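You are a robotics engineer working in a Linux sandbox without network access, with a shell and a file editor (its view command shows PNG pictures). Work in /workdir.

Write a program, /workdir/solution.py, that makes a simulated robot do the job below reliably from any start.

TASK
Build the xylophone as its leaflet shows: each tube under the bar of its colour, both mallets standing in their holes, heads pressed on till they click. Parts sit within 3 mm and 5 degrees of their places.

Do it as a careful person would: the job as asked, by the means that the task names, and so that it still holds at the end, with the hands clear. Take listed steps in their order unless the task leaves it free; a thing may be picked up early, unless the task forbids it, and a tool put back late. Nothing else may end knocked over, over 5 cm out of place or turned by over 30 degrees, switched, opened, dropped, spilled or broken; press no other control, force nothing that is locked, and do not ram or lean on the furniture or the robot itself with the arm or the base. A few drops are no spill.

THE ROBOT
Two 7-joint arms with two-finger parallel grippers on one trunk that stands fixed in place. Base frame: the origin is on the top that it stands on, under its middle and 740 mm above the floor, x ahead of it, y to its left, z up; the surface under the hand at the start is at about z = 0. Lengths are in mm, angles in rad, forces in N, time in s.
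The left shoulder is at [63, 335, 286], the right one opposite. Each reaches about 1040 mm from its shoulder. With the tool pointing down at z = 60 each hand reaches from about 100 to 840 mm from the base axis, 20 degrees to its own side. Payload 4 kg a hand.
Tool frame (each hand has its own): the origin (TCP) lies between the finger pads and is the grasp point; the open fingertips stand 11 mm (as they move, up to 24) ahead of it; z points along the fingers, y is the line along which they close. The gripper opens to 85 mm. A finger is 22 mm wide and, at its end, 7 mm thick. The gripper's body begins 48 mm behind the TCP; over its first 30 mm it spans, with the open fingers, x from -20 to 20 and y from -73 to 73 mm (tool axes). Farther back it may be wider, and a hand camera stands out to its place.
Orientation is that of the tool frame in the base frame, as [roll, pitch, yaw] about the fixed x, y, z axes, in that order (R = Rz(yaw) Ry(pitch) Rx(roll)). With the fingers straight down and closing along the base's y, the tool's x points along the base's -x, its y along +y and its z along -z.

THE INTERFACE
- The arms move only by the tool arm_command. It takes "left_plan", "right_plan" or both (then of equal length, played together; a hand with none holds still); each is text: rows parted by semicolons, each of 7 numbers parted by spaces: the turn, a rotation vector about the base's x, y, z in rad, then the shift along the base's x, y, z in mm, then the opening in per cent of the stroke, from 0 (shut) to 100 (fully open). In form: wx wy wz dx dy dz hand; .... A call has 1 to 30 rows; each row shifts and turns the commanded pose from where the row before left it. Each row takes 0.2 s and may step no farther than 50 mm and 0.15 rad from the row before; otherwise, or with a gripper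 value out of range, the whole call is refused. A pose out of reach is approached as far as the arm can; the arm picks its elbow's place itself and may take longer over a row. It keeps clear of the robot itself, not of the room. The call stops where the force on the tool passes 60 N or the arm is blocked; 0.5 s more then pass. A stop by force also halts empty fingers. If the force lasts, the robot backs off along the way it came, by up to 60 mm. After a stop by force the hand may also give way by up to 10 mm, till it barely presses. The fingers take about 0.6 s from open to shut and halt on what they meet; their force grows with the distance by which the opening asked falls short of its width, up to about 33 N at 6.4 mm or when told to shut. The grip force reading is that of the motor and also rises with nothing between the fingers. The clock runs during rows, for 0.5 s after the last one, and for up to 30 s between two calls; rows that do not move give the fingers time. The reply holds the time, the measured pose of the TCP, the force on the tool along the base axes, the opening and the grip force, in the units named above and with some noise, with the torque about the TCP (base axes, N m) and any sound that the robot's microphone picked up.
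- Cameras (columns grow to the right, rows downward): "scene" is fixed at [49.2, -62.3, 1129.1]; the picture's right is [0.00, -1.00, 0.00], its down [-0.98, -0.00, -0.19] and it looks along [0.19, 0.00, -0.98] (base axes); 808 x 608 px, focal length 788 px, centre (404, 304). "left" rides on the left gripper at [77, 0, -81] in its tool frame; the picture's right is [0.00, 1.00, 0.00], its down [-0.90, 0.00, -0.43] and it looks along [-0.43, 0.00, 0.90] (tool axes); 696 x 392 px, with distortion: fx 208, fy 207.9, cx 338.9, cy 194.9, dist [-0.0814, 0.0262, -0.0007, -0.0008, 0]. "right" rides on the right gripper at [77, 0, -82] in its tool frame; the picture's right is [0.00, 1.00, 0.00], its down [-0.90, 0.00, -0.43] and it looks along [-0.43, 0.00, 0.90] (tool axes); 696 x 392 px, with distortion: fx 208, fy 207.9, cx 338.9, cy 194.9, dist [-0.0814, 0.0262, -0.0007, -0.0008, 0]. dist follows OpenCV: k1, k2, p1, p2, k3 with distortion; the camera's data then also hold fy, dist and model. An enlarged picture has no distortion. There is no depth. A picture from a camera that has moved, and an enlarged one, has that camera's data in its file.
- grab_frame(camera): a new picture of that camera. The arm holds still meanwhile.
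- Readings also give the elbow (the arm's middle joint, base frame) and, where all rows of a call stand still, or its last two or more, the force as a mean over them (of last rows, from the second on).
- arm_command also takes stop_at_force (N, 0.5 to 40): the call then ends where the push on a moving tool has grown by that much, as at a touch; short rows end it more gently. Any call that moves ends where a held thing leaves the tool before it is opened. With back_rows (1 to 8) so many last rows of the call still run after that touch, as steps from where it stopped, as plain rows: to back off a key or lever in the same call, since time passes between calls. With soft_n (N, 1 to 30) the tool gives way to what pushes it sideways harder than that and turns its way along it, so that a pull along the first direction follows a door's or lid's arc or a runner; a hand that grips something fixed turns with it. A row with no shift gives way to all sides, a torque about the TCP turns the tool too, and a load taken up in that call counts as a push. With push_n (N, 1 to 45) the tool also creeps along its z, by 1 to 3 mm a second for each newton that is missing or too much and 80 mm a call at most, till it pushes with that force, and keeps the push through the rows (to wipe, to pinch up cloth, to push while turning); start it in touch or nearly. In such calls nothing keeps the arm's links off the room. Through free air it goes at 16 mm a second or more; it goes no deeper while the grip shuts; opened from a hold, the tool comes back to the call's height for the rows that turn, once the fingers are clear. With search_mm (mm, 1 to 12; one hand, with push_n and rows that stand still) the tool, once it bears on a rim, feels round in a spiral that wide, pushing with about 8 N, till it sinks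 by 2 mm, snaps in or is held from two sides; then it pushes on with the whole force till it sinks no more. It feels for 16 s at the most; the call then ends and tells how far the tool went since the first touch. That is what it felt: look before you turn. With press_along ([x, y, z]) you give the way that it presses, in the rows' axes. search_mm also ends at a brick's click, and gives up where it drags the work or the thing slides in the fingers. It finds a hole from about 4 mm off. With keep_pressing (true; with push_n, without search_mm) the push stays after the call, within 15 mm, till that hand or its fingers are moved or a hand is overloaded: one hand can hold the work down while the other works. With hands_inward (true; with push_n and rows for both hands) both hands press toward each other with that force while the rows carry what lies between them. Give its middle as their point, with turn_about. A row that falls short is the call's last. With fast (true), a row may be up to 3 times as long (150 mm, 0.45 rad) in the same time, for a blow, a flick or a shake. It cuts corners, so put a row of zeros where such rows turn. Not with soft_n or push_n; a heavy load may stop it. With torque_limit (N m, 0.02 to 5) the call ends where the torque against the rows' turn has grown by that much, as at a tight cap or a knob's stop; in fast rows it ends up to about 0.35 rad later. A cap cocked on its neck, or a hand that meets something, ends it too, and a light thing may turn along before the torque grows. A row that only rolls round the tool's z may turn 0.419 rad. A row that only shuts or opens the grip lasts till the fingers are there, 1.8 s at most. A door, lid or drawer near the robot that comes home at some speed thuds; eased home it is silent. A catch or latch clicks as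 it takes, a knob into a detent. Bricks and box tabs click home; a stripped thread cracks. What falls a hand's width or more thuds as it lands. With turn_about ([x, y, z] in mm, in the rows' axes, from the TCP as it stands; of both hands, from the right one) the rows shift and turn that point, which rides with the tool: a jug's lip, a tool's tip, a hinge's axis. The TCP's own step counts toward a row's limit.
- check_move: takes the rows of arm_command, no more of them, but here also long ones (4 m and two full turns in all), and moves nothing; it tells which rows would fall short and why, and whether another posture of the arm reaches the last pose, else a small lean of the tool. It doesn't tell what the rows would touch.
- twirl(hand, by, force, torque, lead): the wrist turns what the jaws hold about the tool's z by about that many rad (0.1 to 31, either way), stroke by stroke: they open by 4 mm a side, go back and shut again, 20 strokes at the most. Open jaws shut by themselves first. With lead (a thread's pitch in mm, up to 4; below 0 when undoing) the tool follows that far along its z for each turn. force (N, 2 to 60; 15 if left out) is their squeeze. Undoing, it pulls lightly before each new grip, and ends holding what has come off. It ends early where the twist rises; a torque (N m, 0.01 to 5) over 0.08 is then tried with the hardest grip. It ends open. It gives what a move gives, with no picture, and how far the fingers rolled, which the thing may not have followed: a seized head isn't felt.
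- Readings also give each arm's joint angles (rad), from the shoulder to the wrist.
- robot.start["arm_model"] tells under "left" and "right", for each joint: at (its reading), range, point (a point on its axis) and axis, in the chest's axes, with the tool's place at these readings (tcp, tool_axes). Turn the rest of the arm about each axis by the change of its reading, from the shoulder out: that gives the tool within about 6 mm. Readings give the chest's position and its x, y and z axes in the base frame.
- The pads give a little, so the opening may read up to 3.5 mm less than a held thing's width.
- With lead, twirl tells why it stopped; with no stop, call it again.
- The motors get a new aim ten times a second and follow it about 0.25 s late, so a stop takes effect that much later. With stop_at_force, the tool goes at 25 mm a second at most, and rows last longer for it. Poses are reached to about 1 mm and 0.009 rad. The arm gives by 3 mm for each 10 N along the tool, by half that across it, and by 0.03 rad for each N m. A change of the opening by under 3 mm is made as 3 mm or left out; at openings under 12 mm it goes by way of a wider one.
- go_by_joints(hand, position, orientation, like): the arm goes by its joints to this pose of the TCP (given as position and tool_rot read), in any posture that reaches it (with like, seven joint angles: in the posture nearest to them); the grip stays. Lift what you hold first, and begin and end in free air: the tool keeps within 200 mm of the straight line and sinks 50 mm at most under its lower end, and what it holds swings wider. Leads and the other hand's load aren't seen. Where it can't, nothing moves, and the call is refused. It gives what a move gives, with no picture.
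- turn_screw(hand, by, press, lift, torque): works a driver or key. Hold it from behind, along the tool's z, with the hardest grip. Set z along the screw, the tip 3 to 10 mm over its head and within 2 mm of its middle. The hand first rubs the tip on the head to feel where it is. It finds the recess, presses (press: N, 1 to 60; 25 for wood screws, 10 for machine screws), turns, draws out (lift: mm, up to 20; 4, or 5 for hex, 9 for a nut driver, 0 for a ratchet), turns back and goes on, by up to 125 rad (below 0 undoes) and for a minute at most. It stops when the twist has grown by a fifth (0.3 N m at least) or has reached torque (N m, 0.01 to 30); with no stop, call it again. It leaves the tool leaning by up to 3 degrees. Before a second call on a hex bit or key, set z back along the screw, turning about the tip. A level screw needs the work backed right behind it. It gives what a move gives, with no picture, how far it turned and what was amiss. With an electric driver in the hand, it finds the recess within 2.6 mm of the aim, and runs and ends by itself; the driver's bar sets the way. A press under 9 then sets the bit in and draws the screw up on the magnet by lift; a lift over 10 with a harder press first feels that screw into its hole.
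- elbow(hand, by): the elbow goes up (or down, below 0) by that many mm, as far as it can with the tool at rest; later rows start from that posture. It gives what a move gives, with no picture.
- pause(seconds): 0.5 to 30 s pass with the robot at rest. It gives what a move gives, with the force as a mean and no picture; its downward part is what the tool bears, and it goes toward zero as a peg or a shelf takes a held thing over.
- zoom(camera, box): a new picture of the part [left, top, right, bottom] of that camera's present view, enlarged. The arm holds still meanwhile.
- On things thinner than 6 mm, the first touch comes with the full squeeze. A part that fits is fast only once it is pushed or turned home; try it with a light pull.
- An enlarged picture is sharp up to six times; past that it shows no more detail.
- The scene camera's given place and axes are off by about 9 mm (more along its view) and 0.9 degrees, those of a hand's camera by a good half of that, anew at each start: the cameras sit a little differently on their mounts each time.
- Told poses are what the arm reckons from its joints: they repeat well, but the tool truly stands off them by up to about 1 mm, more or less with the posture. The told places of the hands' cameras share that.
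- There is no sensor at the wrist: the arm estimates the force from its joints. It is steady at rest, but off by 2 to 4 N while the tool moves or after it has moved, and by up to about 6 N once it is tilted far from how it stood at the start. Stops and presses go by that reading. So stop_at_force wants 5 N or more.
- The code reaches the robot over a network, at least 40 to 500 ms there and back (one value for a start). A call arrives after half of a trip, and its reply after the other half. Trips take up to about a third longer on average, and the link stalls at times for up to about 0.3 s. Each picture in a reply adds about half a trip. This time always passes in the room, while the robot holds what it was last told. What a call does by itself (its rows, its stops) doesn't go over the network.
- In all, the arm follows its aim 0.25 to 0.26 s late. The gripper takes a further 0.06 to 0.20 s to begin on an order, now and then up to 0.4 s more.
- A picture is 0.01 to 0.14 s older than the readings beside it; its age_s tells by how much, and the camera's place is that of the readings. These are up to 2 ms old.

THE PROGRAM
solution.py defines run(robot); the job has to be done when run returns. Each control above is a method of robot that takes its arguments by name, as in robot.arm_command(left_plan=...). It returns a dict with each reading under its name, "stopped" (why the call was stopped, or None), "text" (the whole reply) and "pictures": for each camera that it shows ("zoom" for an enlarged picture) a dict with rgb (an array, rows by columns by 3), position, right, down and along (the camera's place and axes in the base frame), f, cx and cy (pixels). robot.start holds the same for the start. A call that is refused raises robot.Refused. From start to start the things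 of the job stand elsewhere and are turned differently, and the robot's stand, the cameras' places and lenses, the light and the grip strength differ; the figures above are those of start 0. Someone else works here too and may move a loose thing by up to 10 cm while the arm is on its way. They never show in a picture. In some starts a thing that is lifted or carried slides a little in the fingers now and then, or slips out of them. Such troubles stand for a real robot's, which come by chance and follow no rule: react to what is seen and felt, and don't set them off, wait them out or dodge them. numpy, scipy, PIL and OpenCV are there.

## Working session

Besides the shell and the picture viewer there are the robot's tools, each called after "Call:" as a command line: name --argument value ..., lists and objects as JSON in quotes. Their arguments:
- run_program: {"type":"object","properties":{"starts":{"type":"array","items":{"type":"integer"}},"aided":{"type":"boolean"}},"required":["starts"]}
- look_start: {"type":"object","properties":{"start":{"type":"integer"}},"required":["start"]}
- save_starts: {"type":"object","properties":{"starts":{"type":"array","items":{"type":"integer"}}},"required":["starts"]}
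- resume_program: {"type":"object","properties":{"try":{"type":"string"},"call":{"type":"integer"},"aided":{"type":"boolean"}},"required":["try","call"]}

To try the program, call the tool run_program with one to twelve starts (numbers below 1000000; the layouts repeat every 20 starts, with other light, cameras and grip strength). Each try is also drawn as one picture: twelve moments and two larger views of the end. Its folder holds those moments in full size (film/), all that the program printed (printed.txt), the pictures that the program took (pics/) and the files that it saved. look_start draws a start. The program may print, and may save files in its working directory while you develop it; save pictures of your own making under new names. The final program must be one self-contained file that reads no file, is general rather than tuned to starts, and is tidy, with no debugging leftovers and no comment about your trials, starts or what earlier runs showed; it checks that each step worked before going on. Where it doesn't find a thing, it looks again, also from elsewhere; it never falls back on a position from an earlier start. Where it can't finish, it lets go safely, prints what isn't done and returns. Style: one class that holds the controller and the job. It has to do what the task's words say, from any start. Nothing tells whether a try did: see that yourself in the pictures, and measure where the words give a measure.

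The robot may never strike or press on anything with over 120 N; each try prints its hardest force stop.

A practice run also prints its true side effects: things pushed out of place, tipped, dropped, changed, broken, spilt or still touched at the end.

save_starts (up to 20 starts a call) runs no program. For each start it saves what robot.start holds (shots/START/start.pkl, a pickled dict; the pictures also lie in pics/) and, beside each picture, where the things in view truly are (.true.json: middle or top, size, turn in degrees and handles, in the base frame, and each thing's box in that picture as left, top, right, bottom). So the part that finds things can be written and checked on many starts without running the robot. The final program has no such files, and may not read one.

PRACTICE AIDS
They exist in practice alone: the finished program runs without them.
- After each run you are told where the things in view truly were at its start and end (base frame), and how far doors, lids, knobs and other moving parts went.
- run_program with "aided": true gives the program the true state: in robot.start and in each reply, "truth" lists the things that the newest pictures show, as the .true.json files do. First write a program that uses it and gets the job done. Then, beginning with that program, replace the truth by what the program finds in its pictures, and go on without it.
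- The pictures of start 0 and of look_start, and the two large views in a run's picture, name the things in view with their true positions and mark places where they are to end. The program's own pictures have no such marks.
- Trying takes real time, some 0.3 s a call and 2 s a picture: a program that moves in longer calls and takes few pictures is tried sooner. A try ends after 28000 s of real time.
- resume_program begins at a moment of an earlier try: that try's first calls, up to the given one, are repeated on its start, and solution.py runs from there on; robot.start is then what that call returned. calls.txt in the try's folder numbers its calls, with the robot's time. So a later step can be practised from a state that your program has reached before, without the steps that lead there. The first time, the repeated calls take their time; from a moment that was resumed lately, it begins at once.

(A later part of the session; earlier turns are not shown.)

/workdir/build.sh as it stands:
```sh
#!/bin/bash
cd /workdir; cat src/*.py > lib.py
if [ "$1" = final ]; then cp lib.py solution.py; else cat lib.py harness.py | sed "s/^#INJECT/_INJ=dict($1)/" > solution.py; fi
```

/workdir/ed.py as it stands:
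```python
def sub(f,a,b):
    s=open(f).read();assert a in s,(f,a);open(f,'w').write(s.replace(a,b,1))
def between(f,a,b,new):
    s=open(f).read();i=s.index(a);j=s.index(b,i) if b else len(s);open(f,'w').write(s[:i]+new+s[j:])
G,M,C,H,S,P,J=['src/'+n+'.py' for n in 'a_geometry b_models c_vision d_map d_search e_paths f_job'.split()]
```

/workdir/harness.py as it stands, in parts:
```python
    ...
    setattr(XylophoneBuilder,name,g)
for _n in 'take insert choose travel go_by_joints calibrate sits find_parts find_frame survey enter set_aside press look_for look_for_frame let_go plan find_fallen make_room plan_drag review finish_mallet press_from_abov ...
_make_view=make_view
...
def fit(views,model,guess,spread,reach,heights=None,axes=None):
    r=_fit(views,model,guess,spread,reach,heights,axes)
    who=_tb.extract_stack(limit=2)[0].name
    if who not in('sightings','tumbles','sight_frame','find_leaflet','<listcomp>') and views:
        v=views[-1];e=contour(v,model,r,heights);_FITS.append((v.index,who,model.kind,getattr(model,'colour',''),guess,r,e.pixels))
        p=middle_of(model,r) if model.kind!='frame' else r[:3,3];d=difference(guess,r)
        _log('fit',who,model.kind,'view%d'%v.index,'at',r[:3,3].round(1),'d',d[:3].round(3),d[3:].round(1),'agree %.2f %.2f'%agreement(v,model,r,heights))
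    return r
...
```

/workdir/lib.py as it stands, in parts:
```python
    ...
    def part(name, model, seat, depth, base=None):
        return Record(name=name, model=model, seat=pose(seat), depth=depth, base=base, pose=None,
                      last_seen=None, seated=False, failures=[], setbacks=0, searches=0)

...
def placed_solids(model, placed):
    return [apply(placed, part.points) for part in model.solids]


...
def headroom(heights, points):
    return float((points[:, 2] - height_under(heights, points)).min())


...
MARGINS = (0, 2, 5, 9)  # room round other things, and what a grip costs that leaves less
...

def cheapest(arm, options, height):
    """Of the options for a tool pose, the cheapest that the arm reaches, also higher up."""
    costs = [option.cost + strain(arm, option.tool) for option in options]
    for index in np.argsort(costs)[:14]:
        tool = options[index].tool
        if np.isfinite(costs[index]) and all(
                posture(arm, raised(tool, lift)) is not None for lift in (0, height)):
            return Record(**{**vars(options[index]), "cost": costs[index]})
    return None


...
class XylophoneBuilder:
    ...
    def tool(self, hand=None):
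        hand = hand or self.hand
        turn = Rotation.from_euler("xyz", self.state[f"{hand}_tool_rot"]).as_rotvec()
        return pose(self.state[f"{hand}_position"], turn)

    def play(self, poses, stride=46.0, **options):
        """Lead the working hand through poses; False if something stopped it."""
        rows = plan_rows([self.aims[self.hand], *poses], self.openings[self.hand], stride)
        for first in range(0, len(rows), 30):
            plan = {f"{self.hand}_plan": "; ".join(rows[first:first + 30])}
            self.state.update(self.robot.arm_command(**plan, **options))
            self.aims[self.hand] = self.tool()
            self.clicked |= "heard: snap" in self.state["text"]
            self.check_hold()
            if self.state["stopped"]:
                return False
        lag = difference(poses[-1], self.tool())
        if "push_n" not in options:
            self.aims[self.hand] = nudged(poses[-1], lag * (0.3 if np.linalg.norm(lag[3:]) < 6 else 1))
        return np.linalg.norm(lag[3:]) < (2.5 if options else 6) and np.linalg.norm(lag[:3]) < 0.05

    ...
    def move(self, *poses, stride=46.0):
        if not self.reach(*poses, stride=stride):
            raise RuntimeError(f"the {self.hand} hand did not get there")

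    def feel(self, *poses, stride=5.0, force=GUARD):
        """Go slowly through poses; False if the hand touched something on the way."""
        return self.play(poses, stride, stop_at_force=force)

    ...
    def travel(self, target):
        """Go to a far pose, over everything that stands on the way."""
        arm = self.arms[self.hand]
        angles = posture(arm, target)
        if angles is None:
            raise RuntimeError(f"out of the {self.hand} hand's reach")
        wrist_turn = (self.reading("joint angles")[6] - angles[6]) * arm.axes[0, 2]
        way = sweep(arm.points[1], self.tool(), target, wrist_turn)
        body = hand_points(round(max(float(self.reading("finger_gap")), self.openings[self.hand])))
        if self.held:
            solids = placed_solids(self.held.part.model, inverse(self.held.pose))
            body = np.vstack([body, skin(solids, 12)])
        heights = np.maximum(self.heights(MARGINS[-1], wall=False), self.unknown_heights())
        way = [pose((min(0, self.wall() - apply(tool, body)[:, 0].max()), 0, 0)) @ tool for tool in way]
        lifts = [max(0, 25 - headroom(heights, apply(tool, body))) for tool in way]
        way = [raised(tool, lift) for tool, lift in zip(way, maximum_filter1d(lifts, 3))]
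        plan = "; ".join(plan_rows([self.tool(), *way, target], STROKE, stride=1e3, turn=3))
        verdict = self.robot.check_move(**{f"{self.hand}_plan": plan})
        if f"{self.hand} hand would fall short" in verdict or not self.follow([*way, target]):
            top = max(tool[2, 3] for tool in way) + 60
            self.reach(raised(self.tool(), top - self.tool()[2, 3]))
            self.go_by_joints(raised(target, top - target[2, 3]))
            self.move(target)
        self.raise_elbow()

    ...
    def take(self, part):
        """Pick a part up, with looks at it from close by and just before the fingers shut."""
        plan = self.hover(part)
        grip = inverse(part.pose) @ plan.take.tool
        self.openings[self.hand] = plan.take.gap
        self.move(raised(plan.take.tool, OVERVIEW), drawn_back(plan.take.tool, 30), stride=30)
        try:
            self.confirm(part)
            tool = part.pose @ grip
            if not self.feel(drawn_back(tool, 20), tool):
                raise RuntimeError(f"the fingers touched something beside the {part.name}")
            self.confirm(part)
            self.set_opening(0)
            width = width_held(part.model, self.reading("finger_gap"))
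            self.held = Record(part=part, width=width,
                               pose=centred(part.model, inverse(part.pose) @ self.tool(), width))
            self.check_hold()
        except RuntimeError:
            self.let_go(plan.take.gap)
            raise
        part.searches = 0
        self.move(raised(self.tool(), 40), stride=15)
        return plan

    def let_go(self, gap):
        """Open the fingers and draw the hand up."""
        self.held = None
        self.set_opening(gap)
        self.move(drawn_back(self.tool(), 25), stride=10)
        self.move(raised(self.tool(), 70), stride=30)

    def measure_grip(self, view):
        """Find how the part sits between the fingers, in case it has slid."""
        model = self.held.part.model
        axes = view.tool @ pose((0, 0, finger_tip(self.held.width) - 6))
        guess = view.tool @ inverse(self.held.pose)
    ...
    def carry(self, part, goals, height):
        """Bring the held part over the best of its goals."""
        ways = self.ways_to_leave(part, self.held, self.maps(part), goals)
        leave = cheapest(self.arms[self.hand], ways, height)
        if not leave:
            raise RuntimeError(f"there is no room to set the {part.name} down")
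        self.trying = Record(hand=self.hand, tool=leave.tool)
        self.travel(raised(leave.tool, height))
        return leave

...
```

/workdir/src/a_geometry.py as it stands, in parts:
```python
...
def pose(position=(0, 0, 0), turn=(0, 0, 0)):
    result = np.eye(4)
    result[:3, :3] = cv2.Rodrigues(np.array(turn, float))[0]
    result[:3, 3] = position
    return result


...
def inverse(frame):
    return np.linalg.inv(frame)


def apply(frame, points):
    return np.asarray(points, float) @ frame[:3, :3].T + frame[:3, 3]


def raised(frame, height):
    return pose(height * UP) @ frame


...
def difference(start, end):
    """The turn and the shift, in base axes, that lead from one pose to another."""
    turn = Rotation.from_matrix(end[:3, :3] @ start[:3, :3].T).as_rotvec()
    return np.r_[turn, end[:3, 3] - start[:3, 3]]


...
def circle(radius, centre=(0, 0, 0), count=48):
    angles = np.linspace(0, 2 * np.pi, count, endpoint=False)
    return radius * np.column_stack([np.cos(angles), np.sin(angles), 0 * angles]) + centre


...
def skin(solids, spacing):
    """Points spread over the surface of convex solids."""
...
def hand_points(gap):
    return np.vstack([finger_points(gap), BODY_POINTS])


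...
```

```bash
cd /workdir && awk '$1>560' runs/026_start269/log.txt | grep -v "sits\|> plan\|> find" | sed 's/  */ /g; s/, / /g' | tail -n +6 | head -32 | cut -c1-330
```

```text
 560.7 > travel <455.8 341.4 149.5|121 52>
 560.7 #320 arm l 4 [408.1 340.2 292.2] F [-1.9 -1.1 -0.3] gap 85.1 E705 q -0.1 0.1 0.1 1.9 -0.2 1.2 -2.4 
 587.7 #321 arm l 4 [428.1 336.3 295.9] F [-3.2 -0.9 -0.8] gap 85.1 E705 q -0.2 0.1 0.2 1.9 -0.5 1.1 -1.8 
 589.3 #322 arm l 4 [445.7 337.3 294.7] F [-5.0 -0.3 -0.6] gap 85.1 E700 q -0.5 0.2 0.1 2.0 -0.8 1.2 -1.2 
 590.8 #323 arm l 6 [455.2 341.1 148.9] F [-3.1 -1.1 0.1] gap 85.1 E631 q -0.7 0.6 -0.0 2.2 -1.2 1.0 -0.4 
 593.0 < find_parts []
 593.0 fit confirm bar view83 at [463.5 328.8 15.3] d [0. 0. 0.001] [ 0.2 -0.6 0. ] agree 0.96 0.61
 593.0 #325 arm l 6 [456.0 340.4 59.3] F [-2.9 -0.7 1.3] gap 48.3 E558 q -0.7 0.9 -0.0 2.2 -1.4 0.9 -0.1 
 595.6 fit confirm bar view84 at [464. 328. 15.1] d [-0.004 0.003 0.001] [ 0.5 -0.8 -0.2] agree 0.98 0.92
 595.6 #327 arm l 8 {'stop_at_force': 8.0} [456.8 340.4 28.8] F [-3.1 0.3 1.4] gap 48.3 E528 q -0.7 1.0 -0.0 2.2 -1.4 0.9 -0.0 
 598.3 fit confirm bar view85 at [464.2 327.8 15.2] d [-0.003 0.005 0.003] [ 0.2 -0.2 0.1] agree 0.81 0.81
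 598.3 #329 arm l 1 [456.7 340.3 28.9] F [-3.1 0.4 1.4] gap 28.1 E528 q -0.7 1.0 -0.0 2.2 -1.4 0.9 -0.0 
 600.1 #330 arm l 4 [456.6 340.9 69.3] F [-3.8 -0.3 -2.4] gap 28.1 E567 q -0.7 0.8 -0.0 2.2 -1.3 0.9 -0.1 
 601.7 < take {hand=left take={tool=<456.0 340.7 29.5|121 52> width=28.00 gap=48.00 room=0.00 cost=0.18} leave={tool=<451.6 356.2 63.9|-45 80> goal=<465.8 342.0 63.3|0 57> drop=0 cost=2.04} cost=3.32}
 601.7 > set_aside orange bar [<465.8 342.0 63.3|0 57>]
 601.7 > travel <451.6 356.2 109.6|-45 79>
 601.7 check left hand would fall short: row 12 13 (row 12: joint 6 7 at its end (1 is at the shoulder); short by 5.0 mm and 0.349 rad; another posture of the arm reaches the last pose)
 601.7 #332 arm l 8 [456.4 340.4 382.9] F [-3.5 1.0 -1.9] gap 28.1 E702 q -0.7 0.1 0.0 1.9 -0.9 1.4 -1.1 
 604.5 > go_by_joints <451.6 356.2 382.7|-45 79>
 604.5 !! go_by_joints Refused('it found no way there; nothing moved')
 604.5 !! travel Refused('it found no way there; nothing moved')
 604.5 !! set_aside Refused('it found no way there; nothing moved')
 604.5 > set_aside orange bar [<447.2 300.5 0.0|0 57>,<421.0 300.5 63.3|0 57>,<409.1 300.5 73.3|0 57>,<395.6 300.5 81.1|0 57>,<447.2 296.4 9.9|0 57>,<447.2 300.5 14.0|0 57>,<447.2 300.5 12.0|0 0>,<447.2 300.5 0.0|0 57>,<447.2 274.3 63.3|0 57>,<447.2 262.4 73.3|0 57>,<447.2 248.9 81.1|0 57>,<451.3 300.5 9.9|0 57>,<447.2 300.5 14.
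 604.5 !! set_aside RuntimeError('there is no room to set the orange bar down')
 604.5 > set_aside orange bar [<447.2 300.5 0.0|0 57>,<421.0 300.5 63.3|0 57>,<409.1 300.5 73.3|0 57>,<395.6 300.5 81.1|0 57>,<447.2 296.4 9.9|0 57>,<447.2 300.5 14.0|0 57>,<447.2 300.5 12.0|0 0>,<447.2 300.5 0.0|0 57>,<447.2 274.3 63.3|0 57>,<447.2 262.4 73.3|0 57>,<447.2 248.9 81.1|0 57>,<451.3 300.5 9.9|0 57>,<447.2 300.5 14.
 604.5 !! set_aside RuntimeError('there is no room to set the orange bar down')
 604.5 > set_aside orange bar [<447.2 300.5 0.0|0 57>,<421.0 300.5 63.3|0 57>,<409.1 300.5 73.3|0 57>,<395.6 300.5 81.1|0 57>,<447.2 296.4 9.9|0 57>,<447.2 300.5 14.0|0 57>,<447.2 300.5 12.0|0 0>,<447.2 300.5 0.0|0 57>,<447.2 274.3 63.3|0 57>,<447.2 262.4 73.3|0 57>,<447.2 248.9 81.1|0 57>,<451.3 300.5 9.9|0 57>,<447.2 300.5 14.
 604.5 !! set_aside RuntimeError('there is no room to set the orange bar down')
 604.5 > set_aside orange bar [<447.2 300.5 0.0|0 57>,<421.0 300.5 63.3|0 57>,<409.1 300.5 73.3|0 57>,<395.6 300.5 81.1|0 57>,<447.2 296.4 9.9|0 57>,<447.2 300.5 14.0|0 57>,<447.2 300.5 12.0|0 0>,<447.2 300.5 0.0|0 57>,<447.2 274.3 63.3|0 57>,<447.2 262.4 73.3|0 57>,<447.2 248.9 81.1|0 57>,<451.3 300.5 9.9|0 57>,<447.2 300.5 14.
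 604.5 !! set_aside RuntimeError('there is no room to set the orange bar down')
 604.5 > set_aside orange bar [<447.2 300.5 0.0|0 57>,<421.0 300.5 63.3|0 57>,<409.1 300.5 73.3|0 57>,<395.6 300.5 81.1|0 57>,<447.2 296.4 9.9|0 57>,<447.2 300.5 14.0|0 57>,<447.2 300.5 12.0|0 0>,<447.2 300.5 0.0|0 57>,<447.2 274.3 63.3|0 57>,<447.2 262.4 73.3|0 57>,<447.2 248.9 81.1|0 57>,<451.3 300.5 9.9|0 57>,<447.2 300.5 14.
 604.5 !! set_aside RuntimeError('there is no room to set the orange bar down')
```

```bash
cd /workdir && cat > p6.py <<'EOF'
from ed import *
sub(P,'def cheapest(arm, options, height):','def cheapest(arm, options, height, tries=14):')
sub(P,'np.argsort(costs)[:14]','np.argsort(costs)[:tries]')
sub(J,'leave = cheapest(self.arms[self.hand], ways, height)','leave = cheapest(self.arms[self.hand], ways, height, len(ways))')
sub(J,'''            solids = placed_solids(self.held.part.model, inverse(self.held.pose))
            body = np.vstack([body, skin(solids, 12)])
''','''            body = np.vstack([body, self.load()])
''')
sub(J,'''    def play(self, poses,''','''    def load(self):
        """Points on the held part, in the tool's frame."""
        return skin(placed_solids(self.held.part.model, inverse(self.held.pose)), 8)

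    def play(self, poses,''')
sub(J,'''        self.move(raised(self.tool(), 40), stride=15)
        return plan
''','''        self.move(raised(self.tool(), 40), stride=15)
        self.draw_out()
        return plan

    def draw_out(self):
        """Draw the lifted part sideways out from under anything that overhangs it."""
        heights, load = self.heights(MARGINS[2]), apply(self.tool(), self.load())
        if headroom(heights, load) < 0:
            body = np.vstack([load, apply(self.tool(), hand_points(round(self.held.width)))])
            for shift in np.vstack([circle(length, count=12) for length in (15, 30, 50, 80)]):
                if headroom(heights, body + shift) > 0:
                    self.feel(pose(shift) @ self.tool())
                    return
''')
sub('harness.py',"finish_mallet press_from_above'","finish_mallet press_from_above draw_out'")
sub('harness.py',"""    if who not in('sightings'""","""    if who=='measure_grip' and abs(difference(guess,r)[3:]).max()<.6 and spread[1]>.001 and _FITS and _FITS[-1][0]==views[-1].index: return r
    if who not in('sightings'""")
EOF
python p6.py && ./build.sh "tube=(1,.25),head=(1,.45),stick=(1,.3)" && python -c "import lib"
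```

```text
(no output)
```

Call:
run_program --starts '[273,274,275,276,277,278]' --aided true

```text
start 273: the program ran to its end; ended at 823 s after 375 calls; force stops 0; side effects: none; picture: runs/027_start273/film.png
truly, at the start (base frame, mm): red resonator tube middle [434.0, -199.0, 37.0], turned -28.0 degrees; red-dot bar middle [419.0, 301.0, 6.0], turned -89.0 degrees; orange resonator tube middle [487.0, -93.0, 33.0], turned 131.0 degrees; orange-dot bar middle [200.0, 99.0, 6.0], turned -61.0 degrees; yellow resonator tube middle [169.0, -140.0, 29.0], turned 32.0 degrees; yellow-dot bar middle [364.0, 423.0, 6.0], turned -83.0 degrees; green resonator tube middle [230.0, -107.0, 24.0], turned 178.0 degrees; green-dot bar middle [290.0, 234.0, 6.0], turned -84.0 degrees; blue resonator tube middle [372.0, -325.0, 21.0], turned 12.0 degrees; blue-dot bar middle [371.0, 360.0, 6.0], turned -88.0 degrees; mallet stick middle [511.0, -331.0, 19.0], turned -88.0 degrees; mallet stick middle [512.0, -380.0, 19.0], turned -88.0 degrees; mallet head middle [278.0, -275.0, 12.0], turned 76.0 degrees; mallet head middle [341.0, -197.0, 12.0], turned 46.0 degrees; xylophone frame middle [378.0, -10.0, 57.0], turned -90.0 degrees; xylophone leaflet middle [630.0, 9.0, 133.0], turned -90.0 degrees
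truly, at the end (base frame, mm): red resonator tube middle [378.0, 95.0, 51.0], turned 15.0 degrees; red-dot bar middle [419.0, 301.0, 6.0], turned -89.0 degrees; orange resonator tube middle [378.0, 53.0, 55.0], turned 148.0 degrees; orange-dot bar middle [200.0, 99.0, 6.0], turned -61.0 degrees; yellow resonator tube middle [131.0, -153.0, 14.0], turned 113.0 degrees; yellow-dot bar middle [364.0, 423.0, 6.0], turned -83.0 degrees; green resonator tube middle [237.0, -172.0, 14.0], turned -61.0 degrees; green-dot bar middle [290.0, 234.0, 6.0], turned -84.0 degrees; blue resonator tube middle [378.0, -73.0, 67.0], turned 45.0 degrees; blue-dot bar middle [371.0, 360.0, 6.0], turned -88.0 degrees; mallet stick middle [511.0, -331.0, 19.0], turned -88.0 degrees; mallet stick middle [512.0, -380.0, 19.0], turned -88.0 degrees; mallet head middle [278.0, -275.0, 12.0], turned 76.0 degrees; mallet head middle [341.0, -197.0, 12.0], turned 46.0 degrees; brown pizza-style box right front ear middle [127.0, -601.0, 2.0], turned to -0.0 degrees (shut 90.0, open 0.0); brown pizza-style box right side middle [127.0, -703.0, 2.0], turned to 0.0 degrees (shut 90.0, open 0.0)
truly, parts that move: brown pizza-style box right front ear turns from 90 (shut) to 0 (open) degrees: -0 at the start, -0 to -0 on the way, -0 at the end; brown pizza-style box right side turns from 90 (shut) to 0 (open) degrees: 0 at the start, 0 to 0 on the way, 0 at the end; brown pizza-style box left front ear turns from 90 (shut) to 0 (open) degrees: -0 at the start, -0 to -0 on the way, -0 at the end; brown pizza-style box front wall turns from 90 (shut) to 0 (open) degrees: -0 at the start, -0 to -0 on the way, -0 at the end; brown pizza-style box wall top turns from 90 (shut) to 0 (open) degrees: -0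 at the start, -0 to -0 on the way, -0 at the end; brown pizza-style box inner wall turns from 90 (shut) to 0 (open) degrees: -0 at the start, -0 to -0 on the way, -0 at the end
Setback: the green tube slipped out.
Setback: the yellow tube is not where it was.
Setback: there is no grip on the green tube.
Setback: there is no grip on the green tube.
Setback: there is no grip on the yellow tube.
Setback: the yellow tube slipped out.
Setback: there is no grip on the green tube.
Setback: there is no grip on the green tube.
Setback: there is no grip on the green tube.
Setback: there is no grip on the green tube.
Setback: there is no grip on the green tube.
Setback: there is no grip on the green tube.
Setback: there is no grip on the green tube.
Not in place: green tube, yellow tube, blue bar, green bar, yellow bar, orange bar, red bar, first stick, second stick, first head, second head.

start 274: the program ran to its end; ended at 1116 s after 736 calls; force stops 0; side effects: none; picture: runs/027_start274/film.png
truly, at the start (base frame, mm): red resonator tube middle [436.0, -755.0, 37.0], turned -68.0 degrees; red-dot bar middle [246.0, -170.0, 6.0], turned 89.0 degrees; orange resonator tube middle [369.0, -719.0, 33.0], turned 77.0 degrees; orange-dot bar middle [252.0, -277.0, 6.0], turned -94.0 degrees; yellow resonator tube middle [75.0, -511.0, 29.0], turned 173.0 degrees; yellow-dot bar middle [322.0, -44.0, 6.0], turned -90.0 degrees; green resonator tube middle [-4.0, -602.0, 24.0], turned 108.0 degrees; green-dot bar middle [269.0, -219.0, 6.0], turned -91.0 degrees; blue resonator tube middle [113.0, -561.0, 21.0], turned -96.0 degrees; blue-dot bar middle [135.0, -87.0, 6.0], turned 103.0 degrees; mallet stick middle [213.0, -752.0, 19.0],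 turned -119.0 degrees; mallet stick middle [190.0, -795.0, 19.0], turned -119.0 degrees; mallet head middle [333.0, -820.0, 12.0], turned -154.0 degrees; mallet head middle [310.0, -673.0, 12.0], turned 2.0 degrees; stick rest middle [201.0, -774.0, 10.0], turned -119.0 degrees; blue patch lead middle [332.0, 79.0, 3.0]
truly, at the end (base frame, mm): red resonator tube middle [228.0, -355.0, 51.0], turned 108.0 degrees; red-dot bar middle [229.0, -355.0, 100.0], turned 91.0 degrees; orange resonator tube middle [228.0, -397.0, 55.0], turned 63.0 degrees; orange-dot bar middle [229.0, -397.0, 100.0], turned -90.0 degrees; yellow resonator tube middle [228.0, -439.0, 59.0], turned -115.0 degrees; yellow-dot bar middle [229.0, -439.0, 100.0], turned -90.0 degrees; green resonator tube middle [228.0, -481.0, 64.0], turned -150.0 degrees; green-dot bar middle [229.0, -481.0, 100.0], turned -90.0 degrees; blue resonator tube middle [228.0, -523.0, 67.0], turned -90.0 degrees; blue-dot bar middle [228.0, -523.0, 100.0], turned 90.0 degrees; mallet stick middle [196.0, -575.0, 116.0], turned 27.0 degrees; mallet stick middle [260.0, -575.0, 116.0], turned 5.0 degrees; mallet head middle [260.0, -576.0, 199.0], turned 155.0 degrees; mallet head middle [297.0, -810.0, 12.0], turned -61.0 degrees; xylophone frame middle [228.0, -460.0, 57.0], turned -90.0 degrees; stick rest middle [201.0, -773.0, 10.0], turned -118.0 degrees
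truly, parts that move: brown pizza-style box inner wall turns from 90 (shut) to 0 (open) degrees: -0 at the start, -0 to -0 on the way, -0 at the end; brown pizza-style box wall top turns from 90 (shut) to 0 (open) degrees: -0 at the start, -0 to -0 on the way, -0 at the end; brown pizza-style box left front ear turns from 90 (shut) to 0 (open) degrees: -0 at the start, -0 to -0 on the way, -0 at the end
Setback: the green tube slipped out.
Setback: the second head slipped out.
Setback: the second head is not where it was.
Setback: the second head is not where it was.
Setback: the second head does not go in.
Setback: the second head does not go in.
Setback: the second head is not where it was.
Setback: the second head is not where it was.
Setback: the second head is not where it was.
Setback: the second head is not where it was.
Setback: the second head is not where it was.
Not in place: second head.

start 275: the program ran to its end; ended at 1520 s after 947 calls; force stops 0; side effects: none; picture: runs/027_start275/film.png
truly, at the start (base frame, mm): red resonator tube middle [485.0, -371.0, 37.0], turned -52.0 degrees; red-dot bar middle [349.0, 242.0, 6.0], turned -88.0 degrees; orange resonator tube middle [151.0, -329.0, 33.0], turned -93.0 degrees; orange-dot bar middle [349.0, 119.0, 6.0], turned -87.0 degrees; yellow resonator tube middle [328.0, -314.0, 29.0], turned -97.0 degrees; yellow-dot bar middle [331.0, 376.0, 6.0], turned 95.0 degrees; green resonator tube middle [212.0, -112.0, 24.0], turned 151.0 degrees; green-dot bar middle [277.0, 185.0, 6.0], turned -83.0 degrees; blue resonator tube middle [395.0, -270.0, 21.0], turned 176.0 degrees; blue-dot bar middle [323.0, 300.0, 6.0], turned -85.0 degrees; mallet stick middle [357.0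, -376.0, 19.0], turned -86.0 degrees; mallet stick middle [361.0, -424.0, 19.0], turned -86.0 degrees; mallet head middle [233.0, -406.0, 12.0], turned -89.0 degrees; mallet head middle [132.0, -174.0, 12.0], turned 37.0 degrees; xylophone leaflet middle [562.0, -60.0, 133.0], turned -91.0 degrees; xylophone frame middle [328.0, -60.0, 57.0], turned -90.0 degrees
truly, at the end (base frame, mm): red resonator tube middle [328.0, 45.0, 51.0], turned 10.0 degrees; red-dot bar middle [329.0, 45.0, 100.0], turned -90.0 degrees; orange resonator tube middle [328.0, 4.0, 55.0], turned -6.0 degrees; orange-dot bar middle [329.0, 2.0, 100.0], turned -90.0 degrees; yellow resonator tube middle [327.0, -39.0, 59.0], turned 135.0 degrees; yellow-dot bar middle [329.0, -39.0, 100.0], turned 91.0 degrees; green resonator tube middle [328.0, -81.0, 64.0], turned 149.0 degrees; green-dot bar middle [328.0, -81.0, 100.0], turned -90.0 degrees; blue resonator tube middle [328.0, -123.0, 67.0], turned -133.0 degrees; blue-dot bar middle [329.0, -123.0, 100.0], turned -90.0 degrees; mallet stick middle [361.0, -174.0, 116.0], turned 164.0 degrees; mallet stick middle [296.0, -175.0, 116.0], turned 154.0 degrees; mallet head middle [400.0, 229.0, 12.0], turned -156.0 degrees; mallet head middle [361.0, -174.0, 199.0], turned 22.0 degrees; brown pizza-style box front wall middle [195.0, -650.0, 2.0], turned to -0.0 degrees (shut 90.0, open 0.0); brown pizza-style box wall top middle [195.0, -620.0, 2.0], turned to -0.0 degrees (shut 90.0, open 0.0)
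truly, parts that move: brown pizza-style box front wall turns from 90 (shut) to 0 (open) degrees: -0 at the start, -0 to -0 on the way, -0 at the end; brown pizza-style box wall top turns from 90 (shut) to 0 (open) degrees: -0 at the start, -0 to -0 on the way, -0 at the end; brown pizza-style box left front ear turns from 90 (shut) to 0 (open) degrees: -0 at the start, -0 to -0 on the way, -0 at the end; brown pizza-style box inner wall turns from 90 (shut) to 0 (open) degrees: -0 at the start, -0 to -0 on the way, -0 at the end
Setback: the blue tube is not where it was.
Setback: the yellow tube slipped out.
Setback: the second head slipped out.
Setback: the second head does not go in.
Setback: the second head does not go in.
Setback: the second head does not go in.
Setback: the second head does not go in.
Setback: the second head does not go in.
Setback: the second head does not go in.
Setback: the frame is not where it was.
Setback: the second stick is not seen standing.
Setback: the second head does not go in.
Not in place: second head.

start 276: the program ran to its end; ended at 738 s after 455 calls; force stops 0; side effects: none; picture: runs/027_start276/film.png
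truly, at the start (base frame, mm): red resonator tube middle [197.0, -358.0, 37.0], turned 76.0 degrees; red-dot bar middle [425.0, -67.0, 6.0], turned -92.0 degrees; orange resonator tube middle [491.0, -586.0, 33.0], turned 61.0 degrees; orange-dot bar middle [376.0, -168.0, 6.0], turned -94.0 degrees; yellow resonator tube middle [487.0, -400.0, 29.0], turned 156.0 degrees; yellow-dot bar middle [488.0, 63.0, 6.0], turned -82.0 degrees; green resonator tube middle [157.0, -706.0, 24.0], turned -9.0 degrees; green-dot bar middle [398.0, -117.0, 6.0], turned -91.0 degrees; blue resonator tube middle [198.0, -559.0, 21.0], turned 158.0 degrees; blue-dot bar middle [294.0, 11.0, 6.0], turned -73.0 degrees; mallet stick middle [400.0, -672.0, 19.0], turned -93.0 degrees; mallet stick middle [397.0, -720.0, 19.0], turned -93.0 degrees; mallet head middle [402.0, -552.0, 12.0], turned 178.0 degrees; mallet head middle [266.0, -411.0, 12.0], turned -9.0 degrees; xylophone frame middle [378.0, -360.0, 57.0], turned -90.0 degrees; xylophone leaflet middle [632.0, -360.0, 133.0], turned -90.0 degrees
truly, at the end (base frame, mm): red resonator tube middle [378.0, -255.0, 51.0], turned -147.0 degrees; red-dot bar middle [378.0, -256.0, 100.0], turned -90.0 degrees; orange resonator tube middle [378.0, -297.0, 55.0], turned 152.0 degrees; orange-dot bar middle [378.0, -297.0, 100.0], turned -89.0 degrees; yellow resonator tube middle [378.0, -339.0, 59.0], turned 108.0 degrees; yellow-dot bar middle [379.0, -339.0, 100.0], turned -90.0 degrees; green resonator tube middle [378.0, -381.0, 64.0], turned 9.0 degrees; green-dot bar middle [379.0, -382.0, 100.0], turned -90.0 degrees; blue resonator tube middle [378.0, -423.0, 67.0], turned -154.0 degrees; blue-dot bar middle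 [379.0, -423.0, 100.0], turned -90.0 degrees; mallet stick middle [410.0, -475.0, 116.0], turned 136.0 degrees; mallet stick middle [346.0, -475.0, 116.0], turned 5.0 degrees; mallet head middle [346.0, -475.0, 199.0], turned -125.0 degrees; mallet head middle [410.0, -475.0, 199.0], turned 67.0 degrees
truly, parts that move: brown pizza-style box inner wall turns from 90 (shut) to 0 (open) degrees: -0 at the start, -0 to -0 on the way, -0 at the end; brown pizza-style box wall top turns from 90 (shut) to 0 (open) degrees: -0 at the start, -0 to -0 on the way, -0 at the end; brown pizza-style box left front ear turns from 90 (shut) to 0 (open) degrees: -0 at the start, -0 to -0 on the way, -0 at the end
Setback: the second head slipped out.
The xylophone is built.

start 277: the program ran to its end; ended at 855 s after 564 calls; force stops 0; side effects: none; picture: runs/027_start277/film.png
truly, at the start (base frame, mm): red resonator tube middle [505.0, -246.0, 37.0], turned 76.0 degrees; red-dot bar middle [446.0, 293.0, 6.0], turned -94.0 degrees; orange resonator tube middle [489.0, 40.0, 33.0], turned 148.0 degrees; orange-dot bar middle [221.0, 162.0, 6.0], turned -87.0 degrees; yellow resonator tube middle [231.0, 6.0, 29.0], turned 109.0 degrees; yellow-dot bar middle [309.0, 435.0, 6.0], turned -94.0 degrees; green resonator tube middle [118.0, -220.0, 24.0], turned 98.0 degrees; green-dot bar middle [388.0, 227.0, 6.0], turned -95.0 degrees; blue resonator tube middle [373.0, -222.0, 21.0], turned -46.0 degrees; blue-dot bar middle [368.0, 371.0, 6.0], turned -98.0 degrees; mallet stick middle [405.0, -306.0, 19.0], turned -87.0 degrees; mallet stick middle [407.0, -354.0, 19.0], turned -88.0 degrees; mallet head middle [495.0, -79.0, 12.0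], turned 43.0 degrees; mallet head middle [498.0, -152.0, 12.0], turned -118.0 degrees; xylophone leaflet middle [634.0, -29.0, 133.0], turned -90.0 degrees; xylophone frame middle [378.0, -10.0, 57.0], turned -90.0 degrees
truly, at the end (base frame, mm): red resonator tube middle [378.0, 95.0, 51.0], turned 121.0 degrees; red-dot bar middle [379.0, 96.0, 100.0], turned -90.0 degrees; orange resonator tube middle [377.0, 53.0, 55.0], turned 165.0 degrees; orange-dot bar middle [378.0, 54.0, 100.0], turned -90.0 degrees; yellow resonator tube middle [378.0, 12.0, 59.0], turned 107.0 degrees; yellow-dot bar middle [377.0, 11.0, 100.0], turned -91.0 degrees; green-dot bar middle [379.0, -31.0, 100.0], turned -91.0 degrees; blue resonator tube middle [377.0, -73.0, 67.0], turned -15.0 degrees; blue-dot bar middle [378.0, -73.0, 100.0], turned -90.0 degrees; mallet stick middle [346.0, -125.0, 116.0], turned 180.0 degrees; mallet stick middle [411.0, -124.0, 116.0], turned 63.0 degrees; mallet head middle [426.0, -219.0, 12.0], turned 59.0 degrees; mallet head middle [346.0, -124.0, 200.0], turned -102.0 degrees; brown pizza-style box right front ear middle [127.0, -601.0, 2.0], turned to -0.0 degrees (shut 90.0, open 0.0); brown pizza-style box right side middle [127.0, -703.0, 2.0], turned to 0.0 degrees (shut 90.0, open 0.0); yellow plug middle [223.0, 624.0, 6.0], turned 148.0 degrees
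truly, parts that move: brown pizza-style box right front ear turns from 90 (shut) to 0 (open) degrees: -0 at the start, -0 to -0 on the way, -0 at the end; brown pizza-style box right side turns from 90 (shut) to 0 (open) degrees: 0 at the start, 0 to 0 on the way, 0 at the end; brown pizza-style box left front ear turns from 90 (shut) to 0 (open) degrees: -0 at the start, -0 to -0 on the way, -0 at the end; brown pizza-style box front wall turns from 90 (shut) to 0 (open) degrees: -0 at the start, -0 to -0 on the way, -0 at the end; brown pizza-style box wall top turns from 90 (shut) to 0 (open) degrees: -0 at the start, -0 to -0 on the way, -0 at the end; brown pizza-style box inner wall turns from 90 (shut) to 0 (open) degrees: -0 at the start, -0 to -0 on the way, -0 at the end
Setback: the first head slipped out.
Setback: the first head is not where it was.
Setback: the first head slipped out.
Setback: the first head is not where it was.
Setback: the first head is not where it was.
Setback: the first head is not where it was.
Setback: the first head slipped out.
Setback: the first head is not where it was.
Setback: the first head is not where it was.
Setback: the first head is not where it was.
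Not in place: first head.

start 278: the program ran to its end; ended at 1474 s after 646 calls; force stops 0; side effects: none; picture: runs/027_start278/film.png
truly, at the start (base frame, mm): red resonator tube middle [220.0, -579.0, 37.0], turned -120.0 degrees; red-dot bar middle [414.0, -66.0, 6.0], turned -94.0 degrees; orange resonator tube middle [432.0, -294.0, 33.0], turned 137.0 degrees; orange-dot bar middle [348.0, -175.0, 6.0], turned -91.0 degrees; yellow resonator tube middle [527.0, -613.0, 29.0], turned -107.0 degrees; yellow-dot bar middle [399.0, 84.0, 6.0], turned -87.0 degrees; green resonator tube middle [453.0, -767.0, 24.0], turned -32.0 degrees; green-dot bar middle [366.0, -123.0, 6.0], turned -86.0 degrees; blue resonator tube middle [373.0, -583.0, 21.0], turned 74.0 degrees; blue-dot bar middle [242.0, -6.0, 6.0], turned -84.0 degrees; mallet stick middle [382.0, -654.0, 19.0], turned -93.0 degrees; mallet stick middle [380.0, -703.0, 19.0], turned -93.0 degrees; mallet head middle [274.0, -549.0, 12.0], turned -103.0 degrees; mallet head middle [429.0, -512.0, 12.0], turned -32.0 degrees; stick rest middle [381.0, -678.0, 10.0], turned -93.0 degrees; brown pizza-style box inner wall middle [195.0, -891.0, 2.0], turned to -0.0 degrees (shut 90.0, open 0.0)
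truly, at the end (base frame, mm): red resonator tube middle [328.0, -255.0, 51.0], turned -120.0 degrees; red-dot bar middle [414.0, -66.0, 6.0], turned -94.0 degrees; orange resonator tube middle [343.0, -297.0, 96.0], turned -160.0 degrees; orange-dot bar middle [348.0, -175.0, 6.0], turned -91.0 degrees; yellow resonator tube middle [329.0, -339.0, 59.0], turned -106.0 degrees; yellow-dot bar middle [399.0, 84.0, 6.0], turned -87.0 degrees; green resonator tube middle [328.0, -381.0, 64.0], turned 60.0 degrees; green-dot bar middle [366.0, -123.0, 6.0], turned -86.0 degrees; blue resonator tube middle [328.0, -423.0, 67.0], turned 104.0 degrees; blue-dot bar middle [242.0, -6.0, 6.0], turned -84.0 degrees; mallet stick middle [382.0, -654.0, 19.0], turned -93.0 degrees; mallet stick middle [380.0, -703.0, 19.0], turned -93.0 degrees; mallet head middle [274.0, -549.0, 12.0], turned -103.0 degrees; mallet head middle [429.0, -512.0, 12.0], turned -32.0 degrees
truly, parts that move: brown pizza-style box inner wall turns from 90 (shut) to 0 (open) degrees: -0 at the start, -0 to -0 on the way, -0 at the end; brown pizza-style box left front ear turns from 90 (shut) to 0 (open) degrees: -0 at the start, -0 to -0 on the way, -0 at the end; brown pizza-style box wall top turns from 90 (shut) to 0 (open) degrees: -0 at the start, -0 to -0 on the way, -0 at the end
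Setback: the orange tube slipped out.
Setback: there is no grip on the orange tube.
Setback: there is no grip on the orange tube.
Setback: there is no grip on the orange tube.
Setback: there is no grip on the orange tube.
Setback: there is no grip on the orange tube.
Setback: there is no grip on the orange tube.
Setback: there is no grip on the orange tube.
Setback: there is no grip on the orange tube.
Setback: the orange tube is not in sight.
Not in place: orange tube, blue bar, green bar, yellow bar, orange bar, red bar, first stick, second stick, first head, second head.
```

```bash
cd /workdir && cat > ev.sh <<'EOF'
#!/bin/bash
# ev.sh run startpattern truthpattern n
awk -v p="$2" '$0~p{f=1} f' runs/*$1/log.txt | grep "INJECT\|TRUE.*$3\|fit confirm\|> find_fallen\|< take\|!! take\|!! insert\|< choose\|< find_parts\|> insert\|> set_aside\|< enter\|plan_drag" | sed 's/  */ /g; s/, / /g; s/ room=[0-9.]*//; s/ cost=[0-9.]*//g; s/ d \[.*agree/ agree/; s/RuntimeError//' | cut -c1-${5:-170} | head -${4:-40}
EOF
chmod +x ev.sh; for r in 274 275 277; do echo == $r; ./ev.sh 027_start$r "INJECT drop (first|second) head" "mallet head" 22; done
```

```text
== 274
 641.2 INJECT drop second head row 3
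 644.8 !! insert ('the second head slipped out')
 648.0 TRUE mallet head [211.0 -669.0 12.0] -79.0 89
 661.6 < find_parts [second head]
 661.6 < choose second head
 666.4 < find_parts [second head]
 668.2 fit confirm head view121 at [ 212. -670.9 0. ] agree 0.35 1.00
 672.0 !! take ('the second head is not where it was')
 690.1 < find_parts [second head]
 690.1 < choose second head
 695.7 < find_parts [second head]
 697.7 fit confirm head view126 at [ 211.4 -670.7 -0.5] agree 0.43 1.00
 701.4 !! take ('the second head is not where it was')
 719.3 < find_parts [second head]
 732.6 > find_fallen second head [view127,view128,view129,view130,view131,view132] [ 211.189 -670.463 11.251]
 732.6 < choose second head
 748.6 < find_parts []
 748.6 fit confirm head view133 at [ 211.2 -671.9 0.7] agree 0.71 1.00
 750.5 fit confirm head view134 at [ 211.6 -672.3 0.5] agree 0.44 1.00
 752.7 fit confirm head view135 at [ 211.3 -672.7 0.3] agree 0.49 1.00
 755.3 < take {hand=right take={tool=<211.7 -669.6 33.8|-61 4> width=25.00 gap=45.00} leave={tool=<197.2 -574.3 220.6|-59 0> goal=<197.2 -574.3 187.5|0 57> drop=0}}
 755.3 > insert second head
== 275
 694.7 INJECT drop second head row 11
 700.0 !! insert ('the second head slipped out')
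 704.3 TRUE mallet head [36.0 -169.0 12.0] -19.0 180
 704.3 TRUE mallet head [361.0 -174.0 199.0] 22.0 1
 718.8 < find_parts [second head]
 718.8 < choose second head
 731.2 < find_parts [second head]
 733.9 fit confirm head view112 at [ 36.8 -167.4 1.4] agree 0.68 1.00
 736.8 fit confirm head view113 at [ 36.4 -168.3 -0.2] agree 0.86 1.00
 740.9 < take {hand=right take={tool=<40.4 -161.4 29.6|59 40> width=25.00 gap=45.00} leave={tool=<303.9 -170.1 217.0|29 40> goal=<295.5 -174.9 187.5|0 57> drop=0}}
 740.9 > insert second head
 748.0 TRUE mallet head [295.0 -175.0 268.0] -49.0 180
 749.9 TRUE mallet head [296.0 -174.0 242.0] -49.0 180
 753.8 < enter False
 756.4 TRUE mallet head [296.0 -174.0 241.0] -49.0 180
 760.2 < enter False
 762.9 TRUE mallet head [295.0 -174.0 242.0] -49.0 180
 766.9 < enter False
 769.5 TRUE mallet head [296.0 -175.0 242.0] -49.0 180
 773.3 < enter False
 776.0 TRUE mallet head [295.0 -175.0 242.0] -49.0 180
 779.8 < enter False
== 277
 522.0 INJECT drop first head row 12
 527.2 !! insert ('the first head slipped out')
 530.6 TRUE mallet head [428.0 -221.0 12.0] 61.0 90
 546.1 < find_parts [second head,first head]
 546.1 < choose second head
 552.0 < find_parts [second head,first head]
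 554.2 fit confirm head view98 at [ 497.8 -151.6 0.3] agree 0.86 1.00
 556.7 fit confirm head view99 at [ 497.9 -151.4 0.6] agree 0.79 1.00
 559.6 < take {hand=right take={tool=<497.4 -151.2 33.1|30 0> width=25.00 gap=45.00} leave={tool=<346.4 -125.2 220.6|45 0> goal=<346.4 -125.2 187.5|0 57> drop=0}}
 559.6 > insert second head
 562.8 TRUE mallet head [346.0 -125.0 268.0] -103.0 0
 564.4 TRUE mallet head [346.0 -125.0 243.0] -103.0 0
 567.9 < enter True
 578.1 TRUE mallet head [346.0 -124.0 200.0] -102.0 1
 578.1 < choose first head
 581.8 < find_parts [first head]
 583.9 fit confirm head view104 at [ 427.6 -220. -0.4] agree 0.54 1.00
 588.0 !! take ('the first head is not where it was')
 607.0 < find_parts [first head]
 607.0 < choose first head
 612.8 < find_parts [first head]
 614.9 fit confirm head view109 at [ 427.6 -220. -0.1] agree 0.58 1.00
```

```bash
cd /workdir && ls && wc -l src/*.py && cat build.sh && ls runs 2>/dev/null | tail -5
```

```text
ba0.pkl
build.sh
col.py
collect.py
colours.pkl
dev.py
dots.pkl
ed.py
ends.py
ev.sh
harness.py
lg.sh
lib.py
mont.py
o1.txt
o2.txt
old
p1.py
p2.py
p3.py
p4.py
p5.py
p6.py
pics
rect.py
runs
rv.py
shots
sits0.pkl
sits1.pkl
sm.sh
solution.py
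src
start0
t1.py
t10.py
t11.py
t12.py
t13.py
t14.py
t15.py
t16.py
t17.py
t18.py
t19.py
t2.py
t20.py
t21.py
t22.py
t23.py
t24.py
t25.py
t26.py
t27.py
t28.py
t29.py
t3.py
t30.py
t31.py
t32.py
t33.py
t34.py
t35.py
t36.py
t37.py
t38.py
t39.py
t4.py
t40.py
t41.py
t5.py
t6.py
t7.py
t8.py
t9.py
truth.py
v
view.py
vw.py
  210 src/a_geometry.py
  131 src/b_models.py
  226 src/c_vision.py
   32 src/d_map.py
  194 src/d_search.py
  196 src/e_paths.py
  971 src/f_job.py
 1960 total
#!/bin/bash
cd /workdir; cat src/*.py > lib.py
if [ "$1" = final ]; then cp lib.py solution.py; else cat lib.py harness.py | sed "s/^#INJECT/_INJ=dict($1)/" > solution.py; fi
027_start274
027_start275
027_start276
027_start277
027_start278
```

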